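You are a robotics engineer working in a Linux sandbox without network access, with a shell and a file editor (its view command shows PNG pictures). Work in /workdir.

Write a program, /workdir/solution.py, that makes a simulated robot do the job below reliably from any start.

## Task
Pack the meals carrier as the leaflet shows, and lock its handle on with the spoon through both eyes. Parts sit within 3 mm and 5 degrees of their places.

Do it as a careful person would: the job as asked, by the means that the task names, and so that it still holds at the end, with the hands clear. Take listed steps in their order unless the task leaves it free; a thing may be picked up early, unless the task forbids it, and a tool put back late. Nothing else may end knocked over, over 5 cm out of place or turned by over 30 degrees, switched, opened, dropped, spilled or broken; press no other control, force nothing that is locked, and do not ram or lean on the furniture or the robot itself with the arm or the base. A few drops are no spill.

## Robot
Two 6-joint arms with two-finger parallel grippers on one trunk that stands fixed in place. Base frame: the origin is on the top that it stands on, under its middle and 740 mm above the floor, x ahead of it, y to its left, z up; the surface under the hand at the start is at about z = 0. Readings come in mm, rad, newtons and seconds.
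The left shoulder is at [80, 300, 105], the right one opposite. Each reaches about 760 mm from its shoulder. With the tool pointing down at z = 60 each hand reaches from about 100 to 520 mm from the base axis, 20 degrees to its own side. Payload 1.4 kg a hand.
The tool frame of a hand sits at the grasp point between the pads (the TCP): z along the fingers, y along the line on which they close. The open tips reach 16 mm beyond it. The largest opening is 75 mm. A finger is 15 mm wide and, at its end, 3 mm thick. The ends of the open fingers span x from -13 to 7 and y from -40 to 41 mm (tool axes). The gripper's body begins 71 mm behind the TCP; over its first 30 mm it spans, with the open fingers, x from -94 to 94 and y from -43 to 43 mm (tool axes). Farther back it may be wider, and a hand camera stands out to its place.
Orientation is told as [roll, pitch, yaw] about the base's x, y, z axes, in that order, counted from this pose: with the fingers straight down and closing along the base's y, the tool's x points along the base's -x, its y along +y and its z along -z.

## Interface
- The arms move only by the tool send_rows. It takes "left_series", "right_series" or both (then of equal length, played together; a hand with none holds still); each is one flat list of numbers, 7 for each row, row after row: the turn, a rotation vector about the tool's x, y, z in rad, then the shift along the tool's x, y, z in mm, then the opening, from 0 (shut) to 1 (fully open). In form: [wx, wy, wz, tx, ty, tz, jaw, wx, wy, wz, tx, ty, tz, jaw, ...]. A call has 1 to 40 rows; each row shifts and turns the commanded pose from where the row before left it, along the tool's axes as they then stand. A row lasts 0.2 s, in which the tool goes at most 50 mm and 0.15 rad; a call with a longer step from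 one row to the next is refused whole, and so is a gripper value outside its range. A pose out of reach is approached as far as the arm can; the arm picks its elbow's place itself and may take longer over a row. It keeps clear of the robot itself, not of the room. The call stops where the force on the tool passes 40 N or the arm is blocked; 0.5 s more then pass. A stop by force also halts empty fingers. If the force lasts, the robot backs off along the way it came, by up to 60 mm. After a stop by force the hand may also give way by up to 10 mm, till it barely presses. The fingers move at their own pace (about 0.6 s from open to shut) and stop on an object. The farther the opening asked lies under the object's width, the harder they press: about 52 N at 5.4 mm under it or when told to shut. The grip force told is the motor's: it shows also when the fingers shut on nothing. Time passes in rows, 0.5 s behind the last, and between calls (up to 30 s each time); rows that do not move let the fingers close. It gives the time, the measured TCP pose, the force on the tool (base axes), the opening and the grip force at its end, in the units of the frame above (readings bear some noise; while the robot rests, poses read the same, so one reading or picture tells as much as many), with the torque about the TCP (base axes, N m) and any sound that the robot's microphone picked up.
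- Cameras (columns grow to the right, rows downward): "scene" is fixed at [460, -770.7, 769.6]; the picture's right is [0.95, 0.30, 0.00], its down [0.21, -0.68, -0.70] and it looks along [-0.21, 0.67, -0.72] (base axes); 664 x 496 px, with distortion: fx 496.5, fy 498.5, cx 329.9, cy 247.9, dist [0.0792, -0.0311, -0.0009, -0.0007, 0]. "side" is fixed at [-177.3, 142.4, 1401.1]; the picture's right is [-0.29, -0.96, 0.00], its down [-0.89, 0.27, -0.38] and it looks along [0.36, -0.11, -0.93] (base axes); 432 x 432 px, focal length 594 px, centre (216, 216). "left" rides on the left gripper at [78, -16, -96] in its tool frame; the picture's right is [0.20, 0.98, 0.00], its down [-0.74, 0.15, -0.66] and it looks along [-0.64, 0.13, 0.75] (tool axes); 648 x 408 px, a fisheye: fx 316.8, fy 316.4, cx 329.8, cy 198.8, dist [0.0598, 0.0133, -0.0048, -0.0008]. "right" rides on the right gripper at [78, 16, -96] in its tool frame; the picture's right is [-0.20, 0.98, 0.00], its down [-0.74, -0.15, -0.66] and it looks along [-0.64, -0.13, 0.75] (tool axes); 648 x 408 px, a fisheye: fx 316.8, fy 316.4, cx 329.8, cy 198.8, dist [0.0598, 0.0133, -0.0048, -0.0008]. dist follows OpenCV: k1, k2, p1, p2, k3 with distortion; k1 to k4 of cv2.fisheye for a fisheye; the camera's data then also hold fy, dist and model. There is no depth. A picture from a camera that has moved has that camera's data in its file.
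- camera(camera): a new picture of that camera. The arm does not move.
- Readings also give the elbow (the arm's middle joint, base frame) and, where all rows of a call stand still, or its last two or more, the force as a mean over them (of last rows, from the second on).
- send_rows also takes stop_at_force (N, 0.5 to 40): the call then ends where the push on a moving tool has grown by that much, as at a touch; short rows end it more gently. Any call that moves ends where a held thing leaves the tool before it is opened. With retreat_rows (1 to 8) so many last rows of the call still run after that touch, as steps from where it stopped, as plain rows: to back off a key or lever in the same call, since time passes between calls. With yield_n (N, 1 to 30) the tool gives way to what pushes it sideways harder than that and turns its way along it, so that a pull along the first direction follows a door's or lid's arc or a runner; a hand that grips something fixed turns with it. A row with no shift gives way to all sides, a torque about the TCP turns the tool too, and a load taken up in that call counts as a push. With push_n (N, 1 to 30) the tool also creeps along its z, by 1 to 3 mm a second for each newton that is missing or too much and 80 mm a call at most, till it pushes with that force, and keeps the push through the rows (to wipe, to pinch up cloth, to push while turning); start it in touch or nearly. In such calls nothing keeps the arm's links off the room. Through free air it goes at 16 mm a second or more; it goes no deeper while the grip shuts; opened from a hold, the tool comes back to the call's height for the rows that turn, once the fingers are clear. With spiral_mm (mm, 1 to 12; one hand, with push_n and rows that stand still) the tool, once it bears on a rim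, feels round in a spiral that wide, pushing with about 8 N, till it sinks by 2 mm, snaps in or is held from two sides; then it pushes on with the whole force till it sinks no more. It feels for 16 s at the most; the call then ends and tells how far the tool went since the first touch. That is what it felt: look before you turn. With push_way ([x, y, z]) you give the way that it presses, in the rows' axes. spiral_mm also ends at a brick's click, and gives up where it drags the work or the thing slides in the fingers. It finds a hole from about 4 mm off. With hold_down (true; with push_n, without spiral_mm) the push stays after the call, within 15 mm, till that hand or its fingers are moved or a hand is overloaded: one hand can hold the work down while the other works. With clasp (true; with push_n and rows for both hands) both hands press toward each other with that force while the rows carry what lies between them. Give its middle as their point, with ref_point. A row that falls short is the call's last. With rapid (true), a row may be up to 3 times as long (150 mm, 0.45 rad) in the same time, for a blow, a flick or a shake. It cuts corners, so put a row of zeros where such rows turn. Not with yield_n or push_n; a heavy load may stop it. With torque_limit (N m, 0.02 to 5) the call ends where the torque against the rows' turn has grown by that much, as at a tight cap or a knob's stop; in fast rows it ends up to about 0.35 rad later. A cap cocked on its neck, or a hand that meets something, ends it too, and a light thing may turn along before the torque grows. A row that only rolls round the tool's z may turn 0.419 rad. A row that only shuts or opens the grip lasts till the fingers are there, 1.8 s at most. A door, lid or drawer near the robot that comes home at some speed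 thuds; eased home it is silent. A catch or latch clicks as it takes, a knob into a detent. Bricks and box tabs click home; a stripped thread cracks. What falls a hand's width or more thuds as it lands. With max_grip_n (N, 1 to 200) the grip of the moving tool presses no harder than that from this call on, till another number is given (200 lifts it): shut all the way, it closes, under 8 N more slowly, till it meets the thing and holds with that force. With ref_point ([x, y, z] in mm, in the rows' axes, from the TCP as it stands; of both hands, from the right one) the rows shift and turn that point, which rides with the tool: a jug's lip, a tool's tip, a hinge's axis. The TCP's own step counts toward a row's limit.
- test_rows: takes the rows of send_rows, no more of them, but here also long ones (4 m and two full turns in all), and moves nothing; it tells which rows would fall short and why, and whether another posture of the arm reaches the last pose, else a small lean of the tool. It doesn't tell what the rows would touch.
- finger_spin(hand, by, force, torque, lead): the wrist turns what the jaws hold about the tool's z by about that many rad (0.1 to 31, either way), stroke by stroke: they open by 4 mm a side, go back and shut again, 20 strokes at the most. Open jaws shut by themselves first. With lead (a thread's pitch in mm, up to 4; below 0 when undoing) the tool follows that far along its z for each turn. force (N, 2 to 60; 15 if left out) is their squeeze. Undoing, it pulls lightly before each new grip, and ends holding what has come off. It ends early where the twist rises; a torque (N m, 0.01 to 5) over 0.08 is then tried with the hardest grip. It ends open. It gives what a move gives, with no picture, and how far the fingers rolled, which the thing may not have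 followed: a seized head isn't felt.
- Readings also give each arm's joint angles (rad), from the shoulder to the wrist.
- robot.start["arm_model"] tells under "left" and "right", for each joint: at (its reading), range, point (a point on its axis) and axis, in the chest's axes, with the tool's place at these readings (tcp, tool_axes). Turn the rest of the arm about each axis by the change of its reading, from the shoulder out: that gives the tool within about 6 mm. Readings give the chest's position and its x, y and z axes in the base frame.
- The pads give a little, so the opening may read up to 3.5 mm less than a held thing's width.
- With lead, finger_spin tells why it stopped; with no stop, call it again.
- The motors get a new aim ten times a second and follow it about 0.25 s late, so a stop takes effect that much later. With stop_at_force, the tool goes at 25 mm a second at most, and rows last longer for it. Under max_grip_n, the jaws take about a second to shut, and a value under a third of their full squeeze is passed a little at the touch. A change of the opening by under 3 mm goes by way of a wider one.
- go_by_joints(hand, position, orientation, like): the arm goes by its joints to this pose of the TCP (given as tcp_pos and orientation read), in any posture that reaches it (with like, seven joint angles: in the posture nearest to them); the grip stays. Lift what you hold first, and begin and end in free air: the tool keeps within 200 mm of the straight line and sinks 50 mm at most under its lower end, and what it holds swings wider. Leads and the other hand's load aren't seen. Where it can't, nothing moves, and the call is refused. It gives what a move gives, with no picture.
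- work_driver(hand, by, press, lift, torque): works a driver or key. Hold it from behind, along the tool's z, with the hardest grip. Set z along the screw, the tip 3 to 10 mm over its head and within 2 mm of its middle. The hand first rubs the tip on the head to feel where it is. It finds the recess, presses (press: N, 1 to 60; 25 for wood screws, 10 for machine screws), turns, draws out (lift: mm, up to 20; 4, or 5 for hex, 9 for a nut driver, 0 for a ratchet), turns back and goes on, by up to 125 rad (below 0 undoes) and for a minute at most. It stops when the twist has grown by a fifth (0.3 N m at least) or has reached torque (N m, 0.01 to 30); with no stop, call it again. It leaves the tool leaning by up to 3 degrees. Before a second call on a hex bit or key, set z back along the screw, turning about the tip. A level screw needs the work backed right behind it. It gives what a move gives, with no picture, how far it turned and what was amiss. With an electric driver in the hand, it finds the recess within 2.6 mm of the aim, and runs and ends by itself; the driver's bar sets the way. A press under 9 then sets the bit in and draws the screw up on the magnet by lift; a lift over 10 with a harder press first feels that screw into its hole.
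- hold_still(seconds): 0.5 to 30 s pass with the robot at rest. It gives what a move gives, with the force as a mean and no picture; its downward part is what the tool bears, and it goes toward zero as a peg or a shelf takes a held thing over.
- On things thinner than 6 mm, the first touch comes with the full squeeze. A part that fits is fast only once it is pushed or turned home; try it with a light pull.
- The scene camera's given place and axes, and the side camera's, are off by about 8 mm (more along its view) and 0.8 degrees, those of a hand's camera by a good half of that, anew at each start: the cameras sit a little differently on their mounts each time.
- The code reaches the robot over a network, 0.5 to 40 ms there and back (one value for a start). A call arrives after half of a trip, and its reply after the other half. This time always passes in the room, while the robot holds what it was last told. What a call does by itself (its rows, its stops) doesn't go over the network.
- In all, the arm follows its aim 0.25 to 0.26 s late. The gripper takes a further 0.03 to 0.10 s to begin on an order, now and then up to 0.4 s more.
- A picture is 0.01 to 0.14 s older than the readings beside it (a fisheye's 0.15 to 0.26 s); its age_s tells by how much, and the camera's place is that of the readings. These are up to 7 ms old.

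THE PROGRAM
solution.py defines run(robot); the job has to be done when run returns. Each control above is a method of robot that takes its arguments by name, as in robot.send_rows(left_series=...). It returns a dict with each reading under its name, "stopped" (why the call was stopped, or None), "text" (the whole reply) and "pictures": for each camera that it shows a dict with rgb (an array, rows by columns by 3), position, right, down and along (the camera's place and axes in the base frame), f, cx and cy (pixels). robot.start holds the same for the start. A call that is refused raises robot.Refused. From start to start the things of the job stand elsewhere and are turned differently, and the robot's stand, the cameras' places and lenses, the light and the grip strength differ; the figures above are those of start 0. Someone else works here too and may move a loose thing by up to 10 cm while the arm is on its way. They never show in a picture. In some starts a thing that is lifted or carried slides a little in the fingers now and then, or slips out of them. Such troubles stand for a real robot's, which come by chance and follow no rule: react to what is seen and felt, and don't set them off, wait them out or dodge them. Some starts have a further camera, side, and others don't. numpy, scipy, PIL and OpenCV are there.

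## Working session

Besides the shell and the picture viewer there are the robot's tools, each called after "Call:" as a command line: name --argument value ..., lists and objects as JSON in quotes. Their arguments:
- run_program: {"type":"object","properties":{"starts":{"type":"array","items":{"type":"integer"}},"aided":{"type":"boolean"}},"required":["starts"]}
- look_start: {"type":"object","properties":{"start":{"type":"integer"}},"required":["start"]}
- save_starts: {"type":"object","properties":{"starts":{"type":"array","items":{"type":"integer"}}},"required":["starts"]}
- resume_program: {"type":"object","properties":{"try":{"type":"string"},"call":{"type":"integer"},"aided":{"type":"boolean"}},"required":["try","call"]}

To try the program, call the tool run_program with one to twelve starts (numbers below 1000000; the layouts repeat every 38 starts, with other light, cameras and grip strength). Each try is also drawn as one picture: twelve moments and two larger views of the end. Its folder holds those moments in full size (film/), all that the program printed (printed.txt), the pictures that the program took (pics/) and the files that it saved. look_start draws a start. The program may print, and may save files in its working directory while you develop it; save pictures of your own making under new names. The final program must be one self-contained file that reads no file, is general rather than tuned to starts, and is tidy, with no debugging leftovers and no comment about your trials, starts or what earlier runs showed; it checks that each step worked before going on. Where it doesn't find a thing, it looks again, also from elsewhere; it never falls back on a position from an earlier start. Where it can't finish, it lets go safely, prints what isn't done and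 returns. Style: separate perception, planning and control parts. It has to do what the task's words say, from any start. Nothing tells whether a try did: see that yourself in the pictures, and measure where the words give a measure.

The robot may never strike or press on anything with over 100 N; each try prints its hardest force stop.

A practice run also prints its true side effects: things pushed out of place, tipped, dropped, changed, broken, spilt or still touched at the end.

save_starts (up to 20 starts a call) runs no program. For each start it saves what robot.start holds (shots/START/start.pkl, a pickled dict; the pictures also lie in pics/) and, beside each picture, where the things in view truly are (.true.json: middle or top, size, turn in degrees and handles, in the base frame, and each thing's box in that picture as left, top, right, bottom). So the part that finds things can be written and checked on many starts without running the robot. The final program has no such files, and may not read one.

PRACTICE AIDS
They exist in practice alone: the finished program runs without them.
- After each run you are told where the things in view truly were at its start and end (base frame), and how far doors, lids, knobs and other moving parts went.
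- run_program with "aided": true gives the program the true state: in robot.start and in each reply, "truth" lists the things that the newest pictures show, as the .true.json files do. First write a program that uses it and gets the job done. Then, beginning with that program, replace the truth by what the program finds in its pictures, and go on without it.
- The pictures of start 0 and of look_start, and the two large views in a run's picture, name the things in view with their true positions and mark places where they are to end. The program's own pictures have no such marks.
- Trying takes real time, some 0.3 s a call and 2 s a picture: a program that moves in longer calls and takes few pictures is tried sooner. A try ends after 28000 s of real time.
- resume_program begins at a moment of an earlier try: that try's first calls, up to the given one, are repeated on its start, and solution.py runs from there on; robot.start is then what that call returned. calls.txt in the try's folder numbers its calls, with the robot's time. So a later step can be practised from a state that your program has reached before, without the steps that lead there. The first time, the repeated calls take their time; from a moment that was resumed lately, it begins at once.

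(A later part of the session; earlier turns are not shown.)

```bash
cd /workdir && cat src/30_pictures.py src/40_belief.py src/42_sight.py
```

```text
# =============================================================================
# Perception: pictures and the fit of a shape to their edges
# =============================================================================

EDGE_BINS = 12
GLOW = 0.7  # pixels by which a bright face overlaps a black one


class Picture:
    """One camera image, with its lens and its edge maps."""

    def __init__(self, data):
        self.rgb = np.ascontiguousarray(data["rgb"])
        self.height, self.width = self.rgb.shape[:2]
        self.focal = np.array([data["f"], data.get("fy", data["f"])])
        self.centre = np.array([data["cx"], data["cy"]]) - 0.5
        self.dist = data.get("dist")
        self.fisheye = data.get("model") == "fisheye"
        axes = np.array([data["right"], data["down"], data["along"]], float).T
        left, _, right = np.linalg.svd(axes)
        self.told_pose = pose(left @ right, data["position"])
        mix = np.array([[0.33, 0.34, 0.33], [-1.0, 1.3, -0.3], [0.4, 0.3, -0.7]], np.float32)
        self.tones = cv2.transform(self.rgb.astype(np.float32), mix)
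        self._distances = None

    def project(self, points):
        """Pixels of points given in the camera's axes."""
        xy, z = points[..., :2], points[..., 2:]
        if self.fisheye:
            r = np.maximum(np.linalg.norm(xy, axis=-1, keepdims=True), 1e-9)
            angle = np.minimum(np.arctan2(r, z), 1.7)
            a, (k1, k2, k3, k4) = angle**2, self.dist[:4]
            xy = xy / r * angle * (1 + a * (k1 + a * (k2 + a * (k3 + a * k4))))
        else:
            xy = np.clip(xy / np.maximum(z, 1.0), -1.2, 1.2)
            if self.dist is not None:
                k1, k2, p1, p2, k3 = self.dist
                x, y = xy[..., 0], xy[..., 1]
                a = x * x + y * y
                k = 1 + a * (k1 + a * (k2 + a * k3))
                xy = np.stack([x * k + 2 * p1 * x * y + p2 * (a + 2 * x * x),
                               y * k + 2 * p2 * x * y + p1 * (a + 2 * y * y)], -1)
        return xy * self.focal + self.centre

    def contains(self, pixels, border=4):
        u, v = pixels[..., 0], pixels[..., 1]
        return (u > border) & (u < self.width - 1 - border) & (v > border) & (v < self.height - 1 - border)

    def sample(self, image, pixels):
        return cv2.remap(image, pixels.astype(np.float32), None, cv2.INTER_LINEAR,
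                         borderMode=cv2.BORDER_REPLICATE)

    def colours(self, points):
        return self.sample(self.rgb, self.project(points)[None])[0].astype(float)

    @property
    def distances(self):
        """For each edge direction, the distance of every pixel to the nearest such edge."""
        if self._distances is None:
            smooth = cv2.GaussianBlur(self.tones, (0, 0), 1.0)
            gain = 100 / (cv2.GaussianBlur(self.tones[..., 0], (0, 0), 3) + 25)
            gx, gy = cv2.Sobel(smooth, -1, 1, 0), cv2.Sobel(smooth, -1, 0, 1)
            xx, yy, xy = (gx * gx).sum(2), (gy * gy).sum(2), (gx * gy).sum(2)
            angle, size = 0.5 * np.arctan2(2 * xy, xx - yy), np.sqrt(xx + yy) * gain
            edges = cv2.Canny((size * np.cos(angle)).astype(np.int16), (size * np.sin(angle)).astype(np.int16),
                              18, 34, L2gradient=True) > 0
            self._distances = np.array([
                cv2.distanceTransform(
                    (~(edges & (np.abs(wrap(angle - k * np.pi / EDGE_BINS, np.pi)) < 0.33))).astype(np.uint8),
                    cv2.DIST_L2, 3)
                for k in range(EDGE_BINS)])
        return self._distances

    def edge_distance(self, pixels, normals):
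        bins = np.rint(np.arctan2(normals[..., 1], normals[..., 0]) / np.pi * EDGE_BINS).astype(int) % EDGE_BINS
        u = np.clip(pixels[..., 0] + 0.5, 0, self.width - 1).astype(int)
        v = np.clip(pixels[..., 1] + 0.5, 0, self.height - 1).astype(int)
        return np.where(self.contains(pixels, 0), self.distances[bins, v, u], 99.0)

    def edges_across(self, pixels, normals, spread):
        """Offset along each normal of the most likely edge, its strength and its signed contrast."""
        offsets = np.arange(-7, 7.01, 0.5)
        along = normals[:, ::-1] * (1, -1)
        grid = pixels[:, None] + offsets[:, None] * normals[:, None]
        profile = sum(self.sample(self.tones, grid + k * along[:, None]) for k in (-2, -1, 0, 1, 2)) / 5
        level = profile[..., 0]
        slope = np.linalg.norm(profile[:, 2:] - profile[:, :-2], axis=2)
        slope = (slope[:, :-2] + 2 * slope[:, 1:-1] + slope[:, 2:]) / 4
        before, here, after = slope[:, :-2], slope[:, 1:-1], slope[:, 2:]
        peak = (here > before) & (here >= after)
        place = offsets[3:-3] + 0.25 * (after - before) / np.maximum(2 * here - before - after, 1e-6) * peak
        strength = here * 100 / (level.mean(1, keepdims=True) + 25)
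        merit = np.where(peak, np.log(np.clip(strength - 2.0, 1e-3, 25)) - 0.5 * (place / spread) ** 2, -1e9)
        rows, best = np.arange(len(pixels)), merit.argmax(1)
        low, high = level[rows, best + 1], level[rows, best + 5]
        return place[rows, best], strength[rows, best] * peak[rows, best], (high - low) / (high + low + 10)


class Outline:
    """A shape's edge points as one picture shows them, with their change under a twist of the shape."""

    def __init__(self, picture, seen_pose, points, tangents):
        R, inside = seen_pose[:3, :3], apply(seen_pose, points)
        self.pixels = picture.project(inside)
        by_shift = np.stack([picture.project(inside + 0.01 * R[:, k]) - self.pixels for k in range(3)], -1) * 100
        self.flow = np.concatenate([by_shift, np.cross(points[:, None], by_shift)], -1)
        self.normals = unit(np.einsum("nij,nj->ni", by_shift, tangents))[:, ::-1] * (1, -1)
        self.across = np.einsum("ni,nij->nj", self.normals, self.flow)


class Fit:
    """A shape matched to a picture's edges, starting from a Gaussian belief about its pose."""

    def __init__(self, picture, expected, covariance, visible_edges, rng):
        self.picture, self.expected, self.visible_edges = picture, expected, visible_edges
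        values, vectors = np.linalg.eigh(covariance)
        self.root = vectors * np.sqrt(np.maximum(values, 1e-14))
        self.support, self.merit, self.count = 0.0, -np.inf, 0
        self.points, self.tangents = visible_edges(expected)
        if len(self.points) >= 16:
            for start in self._coarse_starts(rng):
                self._refine(start)

    def _pose_at(self, z):
        return self.expected @ exp_twist(self.root @ z)

    def _coarse_starts(self, rng):
        """Promising poses, in units of the belief's spread, by an annealed random search."""
        stride = max(1, len(self.points) // 90)
        points, tangents = self.points[::stride], self.tangents[::stride]

        def search(mean, root, count):
            outline = Outline(self.picture, self._pose_at(mean), points, tangents)
            flow = outline.flow @ self.root
            reach = np.sqrt(np.mean(np.sum((flow @ root) ** 2, axis=(1, 2))))
            steps = rng.standard_normal((count, 6)) @ root.T
            pixels = outline.pixels + (steps @ flow.reshape(-1, 6).T).reshape(count, -1, 2)
            distance = self.picture.edge_distance(pixels, outline.normals)
            score = np.maximum(0, 1 - distance / np.clip(0.4 * reach, 2.5, 9)).mean(1)
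            return mean + steps[np.argsort(0.004 * np.sum((mean + steps) ** 2, 1) - score)], flow, reach

        starts = [np.zeros(6)]
        if search(starts[0], np.eye(6), 1)[2] < 1.2:
            return starts
        ranked, flow, reach = search(starts[0], 1.3 * np.eye(6), 3000)
        for _ in range(3):
            mean, root = ranked[0], 0.45 * np.eye(6)
            apart = np.linalg.norm((ranked - mean) @ flow.reshape(-1, 6).T, axis=1) / np.sqrt(len(flow))
            ranked = ranked[apart > 0.4 * reach]
            for _ in range(5):
                elite, _, left = search(mean, root, 300)
                mean = elite[:12].mean(0)
                root = np.linalg.cholesky(np.cov(elite[:24].T) + 0.12 * root @ root.T)
                if left < 2.0:
                    break
            starts.append(mean)
        return starts

    def _refine(self, z):
        """Robust Gauss-Newton steps; the result is kept if it is the best so far."""
        points, tangents = self.visible_edges(self._pose_at(z)) if z.any() else (self.points, self.tangents)
        if len(points) < 16:
            return
        glow = GLOW
        share = min(1.0, 30 / len(points)) / 0.35**2
        for spread in (2.0, 1.5, 1.1, 0.9, 0.8, 0.7):
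            outline = Outline(self.picture, self._pose_at(z), points, tangents)
            offset, strength, contrast = self.picture.edges_across(outline.pixels, outline.normals, spread)
            trust = np.clip((strength - 2.0) / 5.0, 0, 1)
            weight = share * trust * np.maximum(0, 1 - ((offset + glow * contrast) / (2 * spread)) ** 2) ** 2
            # Bright faces look a little larger than they are: that glow is a seventh unknown.
            J = np.c_[outline.across @ self.root, -contrast]
            target = offset + J[:, :6] @ z
            prior = np.diag([1, 1, 1, 1, 1, 1, 6.0])
            solution = np.linalg.solve(J.T * weight @ J + prior, J.T * weight @ target + prior[6] * GLOW)
            z, glow = solution[:6], solution[6]
        residual = target - J @ solution
        hits = np.clip(strength - 2.0, 0, 1.5) / 1.5 * np.exp(-0.5 * (residual / 0.7) ** 2)
        support = hits.sum() / max(len(points), 0.8 * len(self.points))
        merit = support - 0.004 * z @ z
        if merit > self.merit:
            J = np.c_[outline.across, -contrast]
            A, b = J.T * weight @ J, J.T * weight @ target
            A[6, 6] += prior[6, 6]
            b[6] += prior[6, 6] * GLOW
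            self.information = A[:6, :6] - np.outer(A[:6, 6], A[6, :6]) / A[6, 6]
            self.pull = b[:6] - A[:6, 6] * b[6] / A[6, 6]
            self.support, self.merit, self.count = support, merit, len(points)
            self.surprise, self.pose = np.linalg.norm(z), self._pose_at(z)
            self.dbg = (points, outline, offset, residual, weight / share, contrast, glow, hits)  # DEV


# =============================================================================
# Perception: one Kalman filter over the arms' errors, the cameras and the parts
# =============================================================================

LINK_MASSES = ((0.15, (0, 0, 0)), (1.47, (0, 0, 130)), (0.98, (-54, 0, 121)),
               (0.47, (0, 0, 60)), (0.40, (0, 0, 36)), (0.70, (0, 0, 80)))
# A joint is off its reading by an offset, by flex and play under its load, and by slack that comes and goes.
ERROR_MEAN = 1e-3 * np.array([[0] * 6, [0, 0.45, 0.45, 3, 3, 3], [0, 0, 0, 1.8, 1.8, 0], [0] * 6]).ravel()
SLACK = 1e-3 * np.array([2, 2.2, 2.2, 4, 4, 4])
ERROR_SPREAD = np.r_[1e-3 * np.array([6, 6, 12, 45, 45, 45, 0, 0.5, 0.5, 3, 3, 0, 0, 1, 1, 1.5, 1.5, 0]), SLACK]
MOUNT_SPREAD = (2.7, 2.7, 4.8, 0.005, 0.005, 0.005)
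FIT_NOISE = np.diag(np.square([0.15, 0.15, 0.2, 0.002, 0.002, 0.001]))

# The bounds of free travel, and by how much more an arm may be off while it is not gauged.
Room = namedtuple("Room", "right left far slop")
UNSEEN_ROOM = Room(right=-430, left=430, far=550, slop=20)


def on_table(shift_spread, turn_spread=0.0):
    """The spread of something that can only slide and turn on its support."""
    return shift_spread, shift_spread, 0.0, 0.0, 0.0, turn_spread


def error_terms(hand, q):
    """The matrix that turns an arm's error parameters into joint angles."""
    links, twists, torque = link_poses(hand, q), joint_twists(hand, q), np.zeros(6)
    for k, (mass, centre) in enumerate(LINK_MASSES):
        weight = -9.81 * mass * UP
        torque[:k + 1] += (np.r_[weight, np.cross(apply(links[k], centre), weight)] @ twists)[:k + 1] / 1000
    return np.hstack([np.eye(6), np.diag(torque), np.diag(np.tanh(torque / 0.05)), np.eye(6)])


class Belief:
    """A tree of uncertain poses with their joint covariance. The root, None, is the table."""

    def __init__(self, readings):
        self.parent, self.local, self.slot = {}, {}, {}
        self.covariance = np.zeros((0, 0))
        self.errors = {hand: ERROR_MEAN.copy() for hand in HANDS}
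        self.joints = {hand: q for hand, (q, _) in readings.items()}
        self.gap, self.terms = {}, {}
        self.room = UNSEEN_ROOM
        for hand in HANDS:
            self.parent.update({hand + " base": None, hand: hand + " base", hand + " camera": hand})
            self.local.update({hand + " base": pose(), hand + " camera": camera_mount(hand)})
        self.doubt_all()
        self.track(readings)

    def doubt_all(self):
        """Keep the estimates, but trust them no more than before the first picture."""
        for name in self.things:
            self._reset(name, on_table(5, 0.03 if SHAPES[name].symmetry else 0))
        for hand in HANDS:
            base = hand + " base"
            self._reset(base, (3, 3, 3, 0.005, 0.005, 0.005))
            self._reset(hand, ERROR_SPREAD)
            self._reset(hand + " camera", MOUNT_SPREAD)
            # An arm is zeroed in the middle of its work space: there the offsets hardly displace the tool.
            middle = np.array([400, 300 * SIDE[hand], 110.0])
            twists = joint_twists(hand, solve_joints(hand, pose(FINGERS_DOWN, middle)))
            rows = np.zeros((6, len(self.covariance)))
            rows[:, self.slot[base]] = adjoint(pose(p=middle))
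            rows[:3, self.slot[hand][:6]] = -(adjoint(pose(p=-middle)) @ twists)[:3]
            self._substitute(self.slot[base], rows)

    def _reset(self, name, spread):
        if name not in self.slot:
            self.slot[name] = len(self.covariance) + np.arange(len(spread))
            self.covariance = np.pad(self.covariance, (0, len(spread)))
        self.covariance[self.slot[name]] = self.covariance[:, self.slot[name]] = 0
        self.loosen(name, spread)

    def _substitute(self, slot, rows):
        change = np.eye(len(self.covariance))
        change[slot] = rows
        self.covariance = change @ self.covariance @ change.T

    def put(self, name, local, spread, parent=None):
        """Forget what was known of a thing and believe it here, in its parent's axes."""
        self.parent[name], self.local[name] = parent, local
        self._reset(name, spread)

    def forget(self, name):
        """Count a thing as missing; its last pose on the table stays as a hint."""
        if name in self.things:
            self.local[name] = self.pose(name)
            del self.parent[name]

    def loosen(self, name, spread, about=None):
        """Admit that a thing may have moved, turning about its origin or another of its points."""
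        noise = np.diag(np.square(spread))
        if about is not None:
            noise = adjoint(pose(p=about)) @ noise @ adjoint(pose(p=about)).T
        self.covariance[np.ix_(self.slot[name], self.slot[name])] += noise

    def attach(self, name, parent):
        """From now on the thing moves with another parent."""
        self.local[name], rows = self.relation(parent, name)
        self.parent[name] = parent
        self._substitute(self.slot[name], rows)

    def stand(self, name, height):
        """Take it that a thing stands upright at this height in its parent's axes."""
        T, H = self.relation(self.parent[name], name)
        information = np.diag([0, 0, 1e2, 1e6, 1e6, 0])
        self.absorb(H, information, information @ log_pose(inverse(T) @ upright(T, height)), 0)

    def track(self, readings):
        """Take new joint and jaw readings; motion renews the joints' slack."""
        for hand, (q, gap) in readings.items():
            moved = np.abs(q - self.joints[hand])
            kept, slack = np.exp(-moved / 0.15 - moved.max() / 0.6), self.slot[hand][-6:]
            self.errors[hand][-6:] *= kept
            self.covariance[slack] *= kept[:, None]
            self.covariance[:, slack] *= kept
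            self.covariance[slack, slack] += (1 - kept**2) * SLACK**2
            self.joints[hand], self.gap[hand], self.terms[hand] = q, gap, error_terms(hand, q)

    def open_room(self):
        """Once all is found, the work place reaches about an arm's length to each side of the parts' middle."""
        ys = np.array([self.pose(name)[1, 3] for name in PARTS])
        self.room = Room(right=min(UNSEEN_ROOM.right, ys.mean() - 615, ys.min() - 80),
                         left=max(UNSEEN_ROOM.left, ys.mean() + 540, ys.max() + 80), far=740, slop=0)

    def imagine(self, **joints):
        """A copy to plan with, in which the named arms have other postures."""
        other = copy.copy(self)
        other.parent, other.local, other.gap = dict(self.parent), dict(self.local), dict(self.gap)
        other.joints = {**self.joints, **joints}
        return other

    def with_thing(self, name, local, parent=None):
        """A copy to plan with, in which a thing is elsewhere."""
        other = self.imagine()
        other.parent[name], other.local[name] = parent, local
        return other

    @property
    def readings(self):
        return {hand: (self.joints[hand], self.gap[hand]) for hand in HANDS}

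    @property
    def things(self):
        return [name for name in SHAPES if self.parent.get(name, name) in (None, *self.parent)]

    @property
    def missing(self):
        return [name for name in SHAPES if name not in self.parent]

    def held_by(self, hand):
        return next((name for name in self.things if self.parent[name] == hand), None)

    def bias(self, hand):
        return self.terms[hand] @ self.errors[hand]

    def links(self, hand, q):
        """True poses of the links and the tool when the joints read q."""
        return [self.local[hand + " base"] @ T for T in link_poses(hand, q + self.bias(hand))]

    def joints_for(self, hand, tool):
        """The joint readings at which the tool truly has this pose, or None."""
        q = solve_joints(hand, inverse(self.local[hand + " base"]) @ tool)
        return None if q is None else q - self.bias(hand)

    def pose(self, name):
        if name is None:
            return pose()
        if name in HANDS:
            return self.links(name, self.joints[name])[-1]
        return self.pose(self.parent[name]) @ self.local[name]

    def _jacobian(self, name):
        J = np.zeros((6, len(self.covariance)))
        while name is not None:
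            if name in HANDS:
                twists = joint_twists(name, self.joints[name] + self.bias(name))
                J[:, self.slot[name]] = adjoint(self.local[name + " base"]) @ twists @ self.terms[name]
            else:
                J[:, self.slot[name]] = adjoint(self.pose(name))
            name = self.parent[name]
        return J

    def relation(self, viewer, name):
        """A thing's pose in the viewer's axes, and how the state's errors twist it in its own."""
        T = self.pose(name)
        return inverse(self.pose(viewer)) @ T, adjoint(inverse(T)) @ (self._jacobian(name) - self._jacobian(viewer))

    def absorb(self, H, information, pull, noise=FIT_NOISE):
        """Update by evidence about the twist H x, given in information form."""
        cross = self.covariance @ H.T
        gain = cross @ np.linalg.inv(np.eye(6) + information @ (H @ cross + noise))
        step = gain @ pull
        self.covariance -= gain @ information @ cross.T
        self.covariance = (self.covariance + self.covariance.T) / 2
        for name, slot in self.slot.items():
            if name in HANDS:
                self.errors[name] += step[slot]
            else:
                self.local[name] = self.local[name] @ exp_twist(step[slot])


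# =============================================================================
# Perception: what a hand camera's picture adds to the belief
# =============================================================================

View = namedtuple("View", "hand picture readings")
GOOD_SUPPORT, LEAST_POINTS = 0.5, 24
RNG = np.random.default_rng(0)


def in_view(belief, hand, picture, points, but=()):
    """Which points, given in a hand camera's axes, its picture shows; the things named hide none."""
    camera = belief.pose(hand + " camera")
    world, eye = apply(camera, points), camera[:3, 3]
    shown = picture.contains(picture.project(points)) & (points[:, 2] > 10) & ~MAST.hides(world, eye)
    for arm in HANDS:
        links = belief.links(arm, belief.joints[arm])
        to_tool = inverse(links[-1])
        shown &= ~gripper_hides(apply(to_tool, world), apply(to_tool, eye), belief.gap[arm])
        shown &= ~balls_hide(link_balls(links), world, eye)
        if arm != hand:
            shown &= ~balls_hide(palm_balls(arm, links[-1]), world, eye)
    for name in belief.things:
        if name not in but:
            to_thing = inverse(belief.pose(name))
            shown[shown] = ~SHAPES[name].hides(apply(to_thing, world[shown]), apply(to_thing, eye))
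    return shown


def visible_edges(belief, hand, picture, name, seen_pose):
    shape = SHAPES[name]
    shown = in_view(belief, hand, picture, apply(seen_pose, shape.points), [name])
    shown &= ~shape.hides(shape.points, inverse(seen_pose)[:3, 3])
    return shape.points[shown], shape.tangents[shown]


def match(belief, view, name):
    """Fit a thing to a picture within the belief's spread."""
    expected, H = belief.relation(view.hand + " camera", name)
    fit = Fit(view.picture, expected, H @ belief.covariance @ H.T + FIT_NOISE,
              lambda seen_pose: visible_edges(belief, view.hand, view.picture, name, seen_pose), RNG)
    return fit, H


def admit_disturbance(belief, name, size=1.0):
    """Allow for a slide in the fingers, a shift in the frame or a nudge on the table."""
    turn = 0.1 if SHAPES[name].symmetry else 0
    if belief.parent[name] in HANDS:
        belief.loosen(name, size * np.array([3, 3, 3, 0.08, 0.08, 0.05]), about=inverse(belief.local[name])[:3, 3])
    elif belief.parent[name] == "frame":
        belief.loosen(name, size * np.array([4, 4, 4, 0.07, 0.07, turn]))
    else:
        belief.loosen(name, size * np.array(on_table(6, turn)))


def observe(belief, view, name):
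    """Update the belief by a thing's edges: True if seen, False if missing, None if the picture can't tell."""
    (fit, H), disturbance = match(belief, view, name), 0
    if len(fit.points) < LEAST_POINTS:
        return None
    for size, enough in ((1.0, 0.88), (2.5, 0.68)):
        if fit.support < enough:
            doubt = copy.deepcopy(belief)
            admit_disturbance(doubt, name, size)
            wider, _ = match(doubt, view, name)
            if wider.support > max(fit.support, GOOD_SUPPORT) + 0.1:
                fit, disturbance = wider, size
    DEV.fit(belief, view, name, fit, disturbance)  # DEV
    if fit.support < GOOD_SUPPORT:
        plain = len(fit.points) > 0.35 * len(SHAPES[name].points) and np.linalg.norm(fit.expected[:3, 3]) < 500
        return False if plain else None
    admit_disturbance(belief, name, disturbance)
    belief.absorb(H, fit.information, fit.pull)
    return True


def observe_fingers(belief, view):
    """The wide open fingers show how the camera sits on its hand."""
    if view.readings[view.hand][1] < FULL_GAP - 1:
        return
    expected, H = belief.relation(view.hand + " camera", view.hand)
    noise = np.diag(np.square([0.4, 0.2, 0.4, 0.002, 0.002, 0.002]))
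    fit = Fit(view.picture, expected, H @ belief.covariance @ H.T + noise, lambda _: finger_edges(), RNG)
    if fit.support > 0.7:
        belief.absorb(H, fit.information, fit.pull, noise)
```

```bash
cd /workdir && cat src/50_planner.py src/52_grasps.py
```

```text
# =============================================================================
# Planning: free space and paths
# =============================================================================

HOME = np.array([0, -0.3, 1.3, 1.3, np.pi / 2, 0])
TRAVEL_MARGIN = 18.0
OUT_OF_RANGE = 40.0
LEAST_JOINT_MARGIN = 0.02


class Setback(Exception):
    """A step did not work out."""


def ball_gaps(these, those):
    """For each of these balls, the gap to the nearest of those."""
    return (cdist(these[:, :3], those[:, :3]) - those[:, 3]).min(1) - these[:, 3]


class Space:
    """The room that one arm, with what it holds, has to move in."""

    def __init__(self, belief, hand):
        self.belief, self.hand, self.load = belief, hand, belief.held_by(hand)
        things = [(name, SHAPES[name], belief.pose(name)) for name in belief.things if name != self.load]
        things.append(("mast", MAST, pose()))
        self.obstacles = [(name, shape, inverse(T)) for name, shape, T in things]
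        self.footprints = np.array([(*T[:2, 3], shape.radius) for _, shape, T in things])
        self.others = np.vstack(self.balls(belief.joints[OTHER[hand]], OTHER[hand]))
        self.floor = (STRAP_TOP if "frame" in belief.missing else 50) + belief.room.slop  # of free travel

    def balls(self, q, hand):
        links = self.belief.links(hand, q)
        return finger_balls(links[-1], self.belief.gap[hand]), palm_balls(hand, links[-1]), link_balls(links)

    def keep_off(self, postures):
        """Also stay clear of the other arm in these postures, and of its load."""
        other, load = OTHER[self.hand], self.belief.held_by(OTHER[self.hand])
        for q in postures:
            self.others = np.vstack([self.others, *self.balls(q, other), self._load_balls(q, other, load)])

    def _load_balls(self, q, hand, load):
        if load is None:
            return np.zeros((0, 4))
        points = SHAPES[load].points[::2]
        balls = np.c_[points, np.full(len(points), 3.0)]
        return moved_balls(self.belief.links(hand, q)[-1] @ self.belief.local[load], np.vstack([balls, (0, 0, 3, 3)]))

    def gaps(self, q, touching=None):
        """The gap to each bound and obstacle. At close work the load is left out and the fingers may touch what is named."""
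        fingers, palm, links = self.balls(q, self.hand)
        hand = np.vstack([fingers, palm, self._load_balls(q, self.hand, self.load if touching is None else None)])
        balls, room = np.vstack([hand, links[4:]]), self.belief.room
        x, y, _, radius = balls.T
        bounds = [(hand[:, 2] - hand[:, 3]).min() - (self.floor if touching is None else -12),
                  (y - radius).min() - room.right, room.left - (y + radius).max(), room.far - (x + radius).max()]
        gaps = np.full(len(self.obstacles) + 2, OUT_OF_RANGE)
        gaps[-2:] = ball_gaps(balls, self.others).min() - 15, ball_gaps(hand, links[:12]).min() - 5
        near = cdist(self.footprints[:, :2], balls[:, :2]) - radius < self.footprints[:, 2:] + OUT_OF_RANGE
        for k in np.flatnonzero(near.any(1)):
            name, shape, to_shape = self.obstacles[k]
            near[k, :len(fingers)] &= name not in (touching or ())
            gaps[k] = (shape.distance(apply(to_shape, balls[near[k], :3])) - radius[near[k]]).min(initial=OUT_OF_RANGE)
        return np.concatenate([bounds, gaps - room.slop])

    def roomy(self, q):
        return joint_margin(q) > 0.08 and self.gaps(q).min() > TRAVEL_MARGIN

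    def levelled(self, q):
        """The nearest posture in which the load is upright."""
        if self.load is None:
            return q
        hold = self.belief.local[self.load]
        T = self.belief.links(self.hand, q)[-1] @ hold
        level = rot(unit(np.cross(T[:3, 2], UP)) * tilt_of(T)) @ T[:3, :3]
        return self.belief.joints_for(self.hand, pose(level, T[:3, 3]) @ inverse(hold))

    def way_up(self):
        """Postures that take the gripper's body straight up to the height of free travel, the wrist kept as it is."""
        postures = [self.belief.joints[self.hand]]
        while self.gaps(postures[-1])[0] < TRAVEL_MARGIN and postures[-1][2] > 0.6 and len(postures) < 40:
            body = apply(tool_pose(self.hand, postures[-1]), (-20, 0, -90))
            rates = (adjoint(pose(p=-body)) @ joint_twists(self.hand, postures[-1]))[:3, :3]
            postures.append(postures[-1] + np.r_[np.linalg.solve(rates, 8 * UP), 0, 0, 0])
        return postures

    def _stretch(self, a, b, free):
        postures = []
        for t in np.linspace(0, 1, int(np.max(np.abs(b - a) / (0.04, 0.04, 0.05, 0.08, 0.08, 0.1))) + 2)[1:]:
            postures.append(self.levelled(a + t * (b - a)))
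            if not free(postures[-1]):
                return None
        return postures

    def path(self, goal):
        """Closely spaced postures from the present one to the goal, by two random trees if need be."""
        start = self.belief.joints[self.hand]
        ends = [(q, self.gaps(q)) for q in (start, goal)]
        least = min(0.03, joint_margin(start) - 0.005)

        def free(q):
            # Near the ends an obstacle may be as close as it is there.
            margins = np.min([gaps - 1.5 + 40 * np.abs(q - end).max() for end, gaps in ends], 0) if q is not None else 0
            return joint_margin(q) > least and (self.gaps(q) > np.minimum(margins, TRAVEL_MARGIN)).all()

        trees = ([[start]], [[goal]])
        corners = [start, goal] if self._stretch(start, goal, free) else None
        for count in range(600):
            if corners:
                return self._shortened(corners, free)
            via = self._via(start, goal, min(1.0, 0.15 + count / 80))
            if free(via):
                reached = []
                for tree in trees:
                    nearest = min(tree, key=lambda branch: np.abs(branch[-1] - via) @ (3, 3, 3, 1, 1, 1))
                    for branch in (tree[0],) if nearest is tree[0] else (tree[0], nearest):
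                        if self._stretch(branch[-1], via, free):
                            tree.append(branch + [via])
                            reached.append(branch)
                            break
                if len(reached) == 2:
                    corners = reached[0] + [via] + reached[1][::-1]
        raise Setback(f"no free path for the {self.hand} arm")

    def _via(self, start, goal, spread):
        """A random posture between two others, mostly higher than they are."""
        q = start + RNG.uniform(0.5 - spread / 2, 0.5 + spread / 2) * (goal - start)
        q = q + spread * RNG.normal(size=6) * (0.35, 0.3, 0.3, 0.2, 0.2, 0.7)
        if self.load is None:
            q[1:5] += RNG.uniform(0, spread) * (HOME - q)[1:5]
            return q
        q = self.belief.joints_for(self.hand, shift(z=RNG.uniform(0, 150 * spread)) @ self.belief.links(self.hand, q)[-1])
        return None if q is None else self.levelled(q)

    def _shortened(self, corners, free):
        postures, k = [], 0
        while k < len(corners) - 1:
            for far in range(len(corners) - 1, k, -1):
                stretch = self._stretch(corners[k], corners[far], free if far > k + 1 else lambda q: q is not None)
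                if stretch:
                    break
            else:
                raise Setback(f"no free path for the {self.hand} arm")
            postures, k = postures + stretch, far
        return postures[:-1] + [corners[-1]]

    def way_cost(self, tools, touching, worst=np.inf):
        """How awkward it is to go straight through these tool poses; infinite if it can't be done."""
        between = (T for a, b in zip(tools, tools[1:]) for T in straight(a, b, 26)[:-1])
        cramp = tight = 0.0
        for batch in (tools, between):
            postures = []
            for tool in batch:
                q = self.belief.joints_for(self.hand, tool)
                margin = joint_margin(q)
                if margin < LEAST_JOINT_MARGIN:
                    return np.inf
                cramp = max(cramp, np.interp(margin, (0, 0.06, 0.2), (7, 1.4, 0)) + 0.2 * q[5] ** 2 + 4 * max(0, q[1] - 0.6))
                postures.append(q)
            for q in postures[::-1]:
                gap = self.gaps(q, touching).min() if cramp + tight < worst else 0
                if gap < 0.5:
                    return np.inf
                tight = max(tight, np.interp(gap, (0, 4, 12, 22), (7, 2.7, 0.8, 0)))
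        return cramp + tight

    def best_way(self, ways, grip, touching, least=np.inf):
        """Of several ways for a part, each a list of its poses, the least awkward one and its cost."""
        best = None
        for extra, way in ways:
            cost = extra + self.way_cost([T @ grip for T in way], touching, least - extra)
            if cost < least:
                best, least = way, cost
        return best, least


def coverage(belief, hand, picture, places):
    """How well a hand's camera would show a thing at each place of a grid."""
    eye = belief.pose(hand + " camera")[:3, 3]
    whole = np.clip(2.5 * cv2.blur(table_in_view(belief, hand, picture, places), (5, 5)) - 1.5, 0, 1) ** 2
    return whole * np.minimum(1.5, 400 * eye[2] / np.sum((places - eye) ** 2, -1))


def lookout(space, picture, places, covered):
    """A free posture from which a hand's camera adds most to the cover of the places within reach."""
    reach = np.min([np.linalg.norm(places - arm_base(hand), axis=-1) for hand in HANDS], 0)
    weights = np.interp(reach, (450, 650), (1, 0.05))
    best, least = HOME, np.inf
    for count in range(2000):
        q, spread = (HOME, 1.0) if count < 1500 else (best, 0.2)
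        q = q + spread * RNG.uniform(-1, 1, 6) * (1.2, 0.7, 0.7, 0.3, 1.1, 2.0)
        if abs(q[4] - np.pi / 2) < 1.15 and space.roomy(q):
            cover = coverage(space.belief.imagine(**{space.hand: q}), space.hand, picture, places)
            lack = np.sum(weights / (0.4 + covered + cover))
            if lack < least:
                best, least = q, lack
    return best


def viewpoints(space, point, distance, elevation, count):
    """Random free postures from which a hand's camera has a point in the clear part of its picture."""
    belief, hand, found = space.belief, space.hand, []
    for _ in range(12000):
        back = rot_z(RNG.uniform(0, 2 * np.pi)) @ rot_y(-RNG.uniform(*elevation))
        axes = back @ rot_y(-np.pi / 2) @ rot_z(RNG.uniform(0, 2 * np.pi))
        camera = pose(axes @ rot_y(RNG.uniform(-0.6, 0.6)) @ rot_x(-RNG.uniform(0.1, 0.35)),
                      point + back[:, 0] * RNG.uniform(*distance))
        q = belief.joints_for(hand, camera @ inverse(belief.local[hand + " camera"]))
        if space.roomy(q) and abs(q[4] - np.pi / 2) < 1.1:
            found.append(q)
        if len(found) == count:
            break
    return found


def sharpness(belief, hand, picture, names, point):
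    """The information that a hand camera's picture would give on how things lie to each other at a point."""
    covariance = 0.2**2 * np.eye(3)
    for name in names:
        T = belief.pose(name)
        seen_pose = inverse(belief.pose(hand + " camera")) @ T
        points, tangents = visible_edges(belief, hand, picture, name, seen_pose)
        information = np.diag(np.array([4, 4, 4, 0.02, 0.02, 0.02]) ** -2.0)
        if len(points) > LEAST_POINTS + 4:
            across = Outline(picture, seen_pose, points, tangents).across
            information += across.T @ across * 12 / (len(points) + 60)
        lever = T[:3, :3] @ adjoint(pose(p=-apply(inverse(T), point)))[:3]
        covariance += lever @ np.linalg.solve(information, lever.T)
    return np.linalg.inv(covariance)


def watching_postures(space, picture, names, point):
    """Free postures, the best first, for a second view of how things lie to each other at a point."""
    belief, hand = space.belief, space.hand
    first_view = sharpness(belief, OTHER[hand], picture, names, point)

    def blur(q):
        information = 0.3 * first_view + sharpness(belief.imagine(**{hand: q}), hand, picture, names, point)
        return np.trace(np.linalg.inv(information)) * (1 + 0.15 * np.abs(q - belief.joints[hand]).max())

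    return sorted(viewpoints(space, point, (140, 300), (0.3, 1.25), 90), key=blur)
# =============================================================================
# Planning: how each part is gripped, and its way into the frame
# =============================================================================

# grip: the tool's pose in the part's axes; width: of what the pads hold; opening: while they come down on it.
Grasp = namedtuple("Grasp", "grip width opening cost")
Pick = namedtuple("Pick", "hand grasp way cost")
Transfer = namedtuple("Transfer", "pick delivery cost")
# Coming from start, a point of the moving thing has to be within the tolerance at pose before it goes on to beyond.
Gate = namedtuple("Gate", "start pose beyond point tolerance")
PAD_MIDDLE = np.array([-3.0, 0.0, 6.0])
CARRY_HEIGHT = 78.0
PRESS = 1.5  # how far a part is sent beyond what it is to stand on
SEAT_HEIGHT = {"rice tin": 5.0, "dal tin": 47.0, "curry tin": 89.0, "empty tin": 131.0, "cup": 136.0,
               "lid": 173.0, "handle": 197.0, "spoon": (EYE_BOTTOM + EYE_TOP - SPOON_BOTTOM - SPOON_TOP) / 2}
STANDS_ON = {"dal tin": "rice tin", "curry tin": "dal tin", "empty tin": "curry tin", "cup": "empty tin", "lid": "empty tin"}
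SPOON_PLAY = (EYE_TOP - EYE_BOTTOM - SPOON_TOP + SPOON_BOTTOM) / 2
SPOON_SEAT = 20.0  # how far the spoon's middle stays from the carrier's axis


def grip_pose(x, y, tip_height, heading, lean, bank):
    """A tool pose that leans forward along its heading and banks to its side."""
    upright = rot_y(-lean) @ FINGERS_DOWN
    height = tip_height + 16 * np.cos(lean) + 7 * abs(np.sin(lean)) + (upright @ PAD_MIDDLE)[2]
    return pose(rot_z(heading) @ rot_x(bank) @ upright, (x, y, height)) @ shift(*-PAD_MIDDLE)


def grasp_family(spots, width, opening, leans=range(4, 53, 8), banks=(0,), lean_cost=4.0, bank_cost=1.0, cost=0.0):
    angles = np.radians(list(itertools.product(leans, banks)))
    family = [Grasp(grip_pose(*spot, lean, bank), width, opening, cost + lean_cost * (lean - 0.33) ** 2 + bank_cost * bank**2)
              for spot in spots for lean, bank in angles]
    return sorted(family, key=lambda grasp: grasp.cost)


# Tins are pinched at the rim, the frame at an upright, the lid at its knob, the spoon at its bowl.
GRASPS = {
    **dict.fromkeys(TINS, grasp_family([(0, y, 28, 0) for y in (50.8, -50.8)], 3, 30)),
    "frame": (grasp_family([(58.6, 0, 186, np.pi / 2), (58.6, 0, 186, -np.pi / 2)], 3, 34, range(-50, 81, 10), lean_cost=0.5)
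              + grasp_family([(58.6, 0, 186, 0), (58.6, 0, 186, np.pi)], 20, 50, range(0, 61, 10), lean_cost=0.5, cost=1)),
    "cup": grasp_family([(0, 0, 11, 0)], 47.6, 70),
    "lid": grasp_family([(0, 0, 10, 0)], 36, 60),
    "handle": grasp_family([(0, 0, 39, np.pi / 2)], 16, 44, banks=range(-36, 37, 12)),
    "spoon": grasp_family([(SPOON_BOWL, 0, 14, np.pi)], 29, 52, banks=range(-14, 15, 7), bank_cost=12),
}


def turns(name):
    """The turns about its axis that leave a part as it is."""
    return [pose(rot_z(a)) for a in np.arange(0, 2 * np.pi - 0.01, SHAPES[name].symmetry or np.radians(10))]


def table_ways(name, place):
    """Ways straight down to a place on the table."""
    heights = ((0, CARRY_HEIGHT), (0.7, 48)) if name == "frame" else ((0, CARRY_HEIGHT),)
    options = [(0, turn) for turn in turns(name)]
    if name == "spoon":
        options += [(4 * abs(askew), pose(rot_z(askew), (SPOON_BOWL, 0, 0)) @ shift(-SPOON_BOWL))
                    for askew in (-0.12, 0.12, -0.24, 0.24, -0.36, 0.36)]
    return [(cost + extra, [shift(z=height) @ place @ turn, place @ turn])
            for cost, turn in options for extra, height in heights]


def seat_of(belief, name):
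    """A part's seat in the frame's axes: midway between the axis and the middle of the tin that bears it."""
    below = STANDS_ON.get(name)
    middle = belief.local[below][:2, 3] / 2 if belief.parent.get(below) == "frame" else (0, 0)
    return shift(SPOON_SEAT, 0, SEAT_HEIGHT[name]) if name == "spoon" else shift(*middle, SEAT_HEIGHT[name])


def way_in(name, frame, end, grip):
    """The way to a pose in the frame: the spoon along the eyes, tins between the uprights, the rest from above."""
    if name == "spoon":
        stops = [end @ shift(STRAP_OUTSIDE + 20 - SPOON_TIP - abs(end[0, 3]))]
    elif name in TINS:
        above = shift(z=max(34, CARRY_HEIGHT - end[2, 3])) @ end
        stops = [shift(y=100 * np.sign((end @ grip)[1, 3])) @ above, above]
    else:
        stops = [shift(z=max(16, STRAP_TOP + 16 - end[2, 3])) @ end]
    return [frame @ T for T in stops + [end]]


def delivery_ways(belief, name, grip, place):
    """Ways to a place on the table, or to the part's seat if there is no place."""
    if place is not None:
        return table_ways(name, place)
    frame, seat = belief.pose("frame"), seat_of(belief, name)
    ends = [turn @ seat for turn in turns("frame")] if name == "spoon" else [seat @ turn for turn in turns(name)]
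    return [(0, way_in(name, frame, end, grip)) for end in ends]


def gate(end, way, before, tolerance, past=0.0, point=(0, 0, 0)):
    """A gate on a straight way, so far before its end."""
    start, at, beyond = (pose(p=way * distance) @ end for distance in (-before - 12, -before, past))
    return Gate(start, at, beyond, np.array(point, float), tolerance)


def passages(name, stops, base):
    """The gates on a part's way to the table or into the frame, in groups that one viewpoint can watch."""
    end = stops[-1]
    if base is None:
        return [[gate(end, -UP, 8, 2.5, PRESS)]]
    if name == "spoon":
        way, tip = -end[:3, 0], (SPOON_TIP, 0, SPOON_TOP)
        near, far = (x + 4 - SPOON_TIP - SPOON_SEAT for x in (STRAP_OUTSIDE, -STRAP_INSIDE))
        return [[gate(end, way, near, 0.7, 20 - near, tip)], [gate(end, way, far, 0.7, 0, tip)]]
    if name in TINS:
        return [[gate(stops[1], unit((stops[1] - stops[0])[:3, 3]), 36, 1.8), gate(end, -UP, 8, 0.7, PRESS)]]
    over_straps = STRAP_TOP + 3 - end[2, 3]
    if name == "lid":
        return [[gate(end, -UP, over_straps, 1.4, -36), gate(end, -UP, 7, 0.7, PRESS)]]
    return [[gate(end, -UP, over_straps if name == "handle" else 3, 0.7, PRESS)]]


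def seat_error(belief, name):
    """How far a part that was let go in the frame is from its seat, as a share of what may be."""
    T, seat = belief.local[name], seat_of(belief, name)
    if name == "spoon":
        seat = shift(z=-SPOON_PLAY) @ turns("frame")[int(T[0, 0] < 0)] @ seat
    miss, turn = (T - seat)[:3, 3], wrap(yaw_of(T), np.pi) if SHAPES[name].symmetry else 0
    return max(np.linalg.norm(miss) / 3, abs(miss[2]) / 2.5, tilt_of(T) / 0.045, abs(turn) / 0.085)


def plan_picks(belief, name):
    """The best way to a part for each hand and grasp that can take it, the least awkward first."""
    picks = []
    for hand, grasp in itertools.product(HANDS, GRASPS[name]):
        scene = belief.imagine(**{OTHER[hand]: HOME})
        scene.gap[hand] = opening_for(belief, name, grasp)
        if belief.parent[name] == "frame":
            ways = [(0, way_in(name, belief.pose("frame"), belief.local[name] @ turn, grasp.grip)) for turn in turns(name)]
        else:
            ways = table_ways(name, belief.pose(name))
        way, cost = Space(scene, hand).best_way(ways, grasp.grip, [name])
        if way:
            picks.append(Pick(hand, grasp, way, cost + grasp.cost))
    return sorted(picks, key=lambda pick: pick.cost)


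def leeway(name):
    """By how much the fingers open to let go of a part. Inside its tin the cup leaves little room."""
    return 9 if name == "cup" else 18


def opening_for(belief, name, grasp):
    return grasp.width + leeway(name) if belief.parent[name] == "frame" else grasp.opening


def after_pick(belief, name, pick):
    """The space of the hand that has lifted a part."""
    q = belief.joints_for(pick.hand, pick.way[0] @ pick.grasp.grip)
    scene = belief.imagine(**{pick.hand: q, OTHER[pick.hand]: HOME}).with_thing(name, inverse(pick.grasp.grip), pick.hand)
    scene.gap[pick.hand] = pick.grasp.width + leeway(name)
    return Space(scene, pick.hand)


def plan_transfer(belief, name, place=None, picks=None):
    """The pick and the delivery that best bring a part to a place on the table, or else to its seat."""
    best = Transfer(None, None, np.inf)
    for pick in plan_picks(belief, name) if picks is None else picks:
        if pick.cost < best.cost:
            ways = delivery_ways(belief, name, pick.grasp.grip, place)
            way, cost = after_pick(belief, name, pick).best_way(ways, pick.grasp.grip, [], best.cost - pick.cost)
            if way:
                best = Transfer(pick, way, pick.cost + cost)
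    return best


def plan_whole_transfer(belief, name, place):
    """As plan_transfer, but also making sure of a path between the pick and the delivery."""
    picks = plan_picks(belief, name)
    for _ in range(5):
        pick, delivery, _ = transfer = plan_transfer(belief, name, place, picks)
        if pick is None:
            break
        try:
            after_pick(belief, name, pick).path(belief.joints_for(pick.hand, delivery[0] @ pick.grasp.grip))
            return transfer
        except Setback:
            tool = pick.way[-1] @ pick.grasp.grip
            picks = [other for other in picks
                     if other.hand != pick.hand or gap_between(other.way[-1] @ other.grasp.grip, tool)[1] > 0.3]
    raise Setback(f"no hand can bring the {name} to its place")


def plan_delivery(belief, name, place):
    """The best way, and its cost, for a part as it now sits in the fingers."""
    hand, grip = belief.parent[name], inverse(belief.local[name])
    scene = belief.imagine(**{OTHER[hand]: HOME})
    scene.gap[hand] += leeway(name)
    return Space(scene, hand).best_way(delivery_ways(belief, name, grip, place), grip, [])
```

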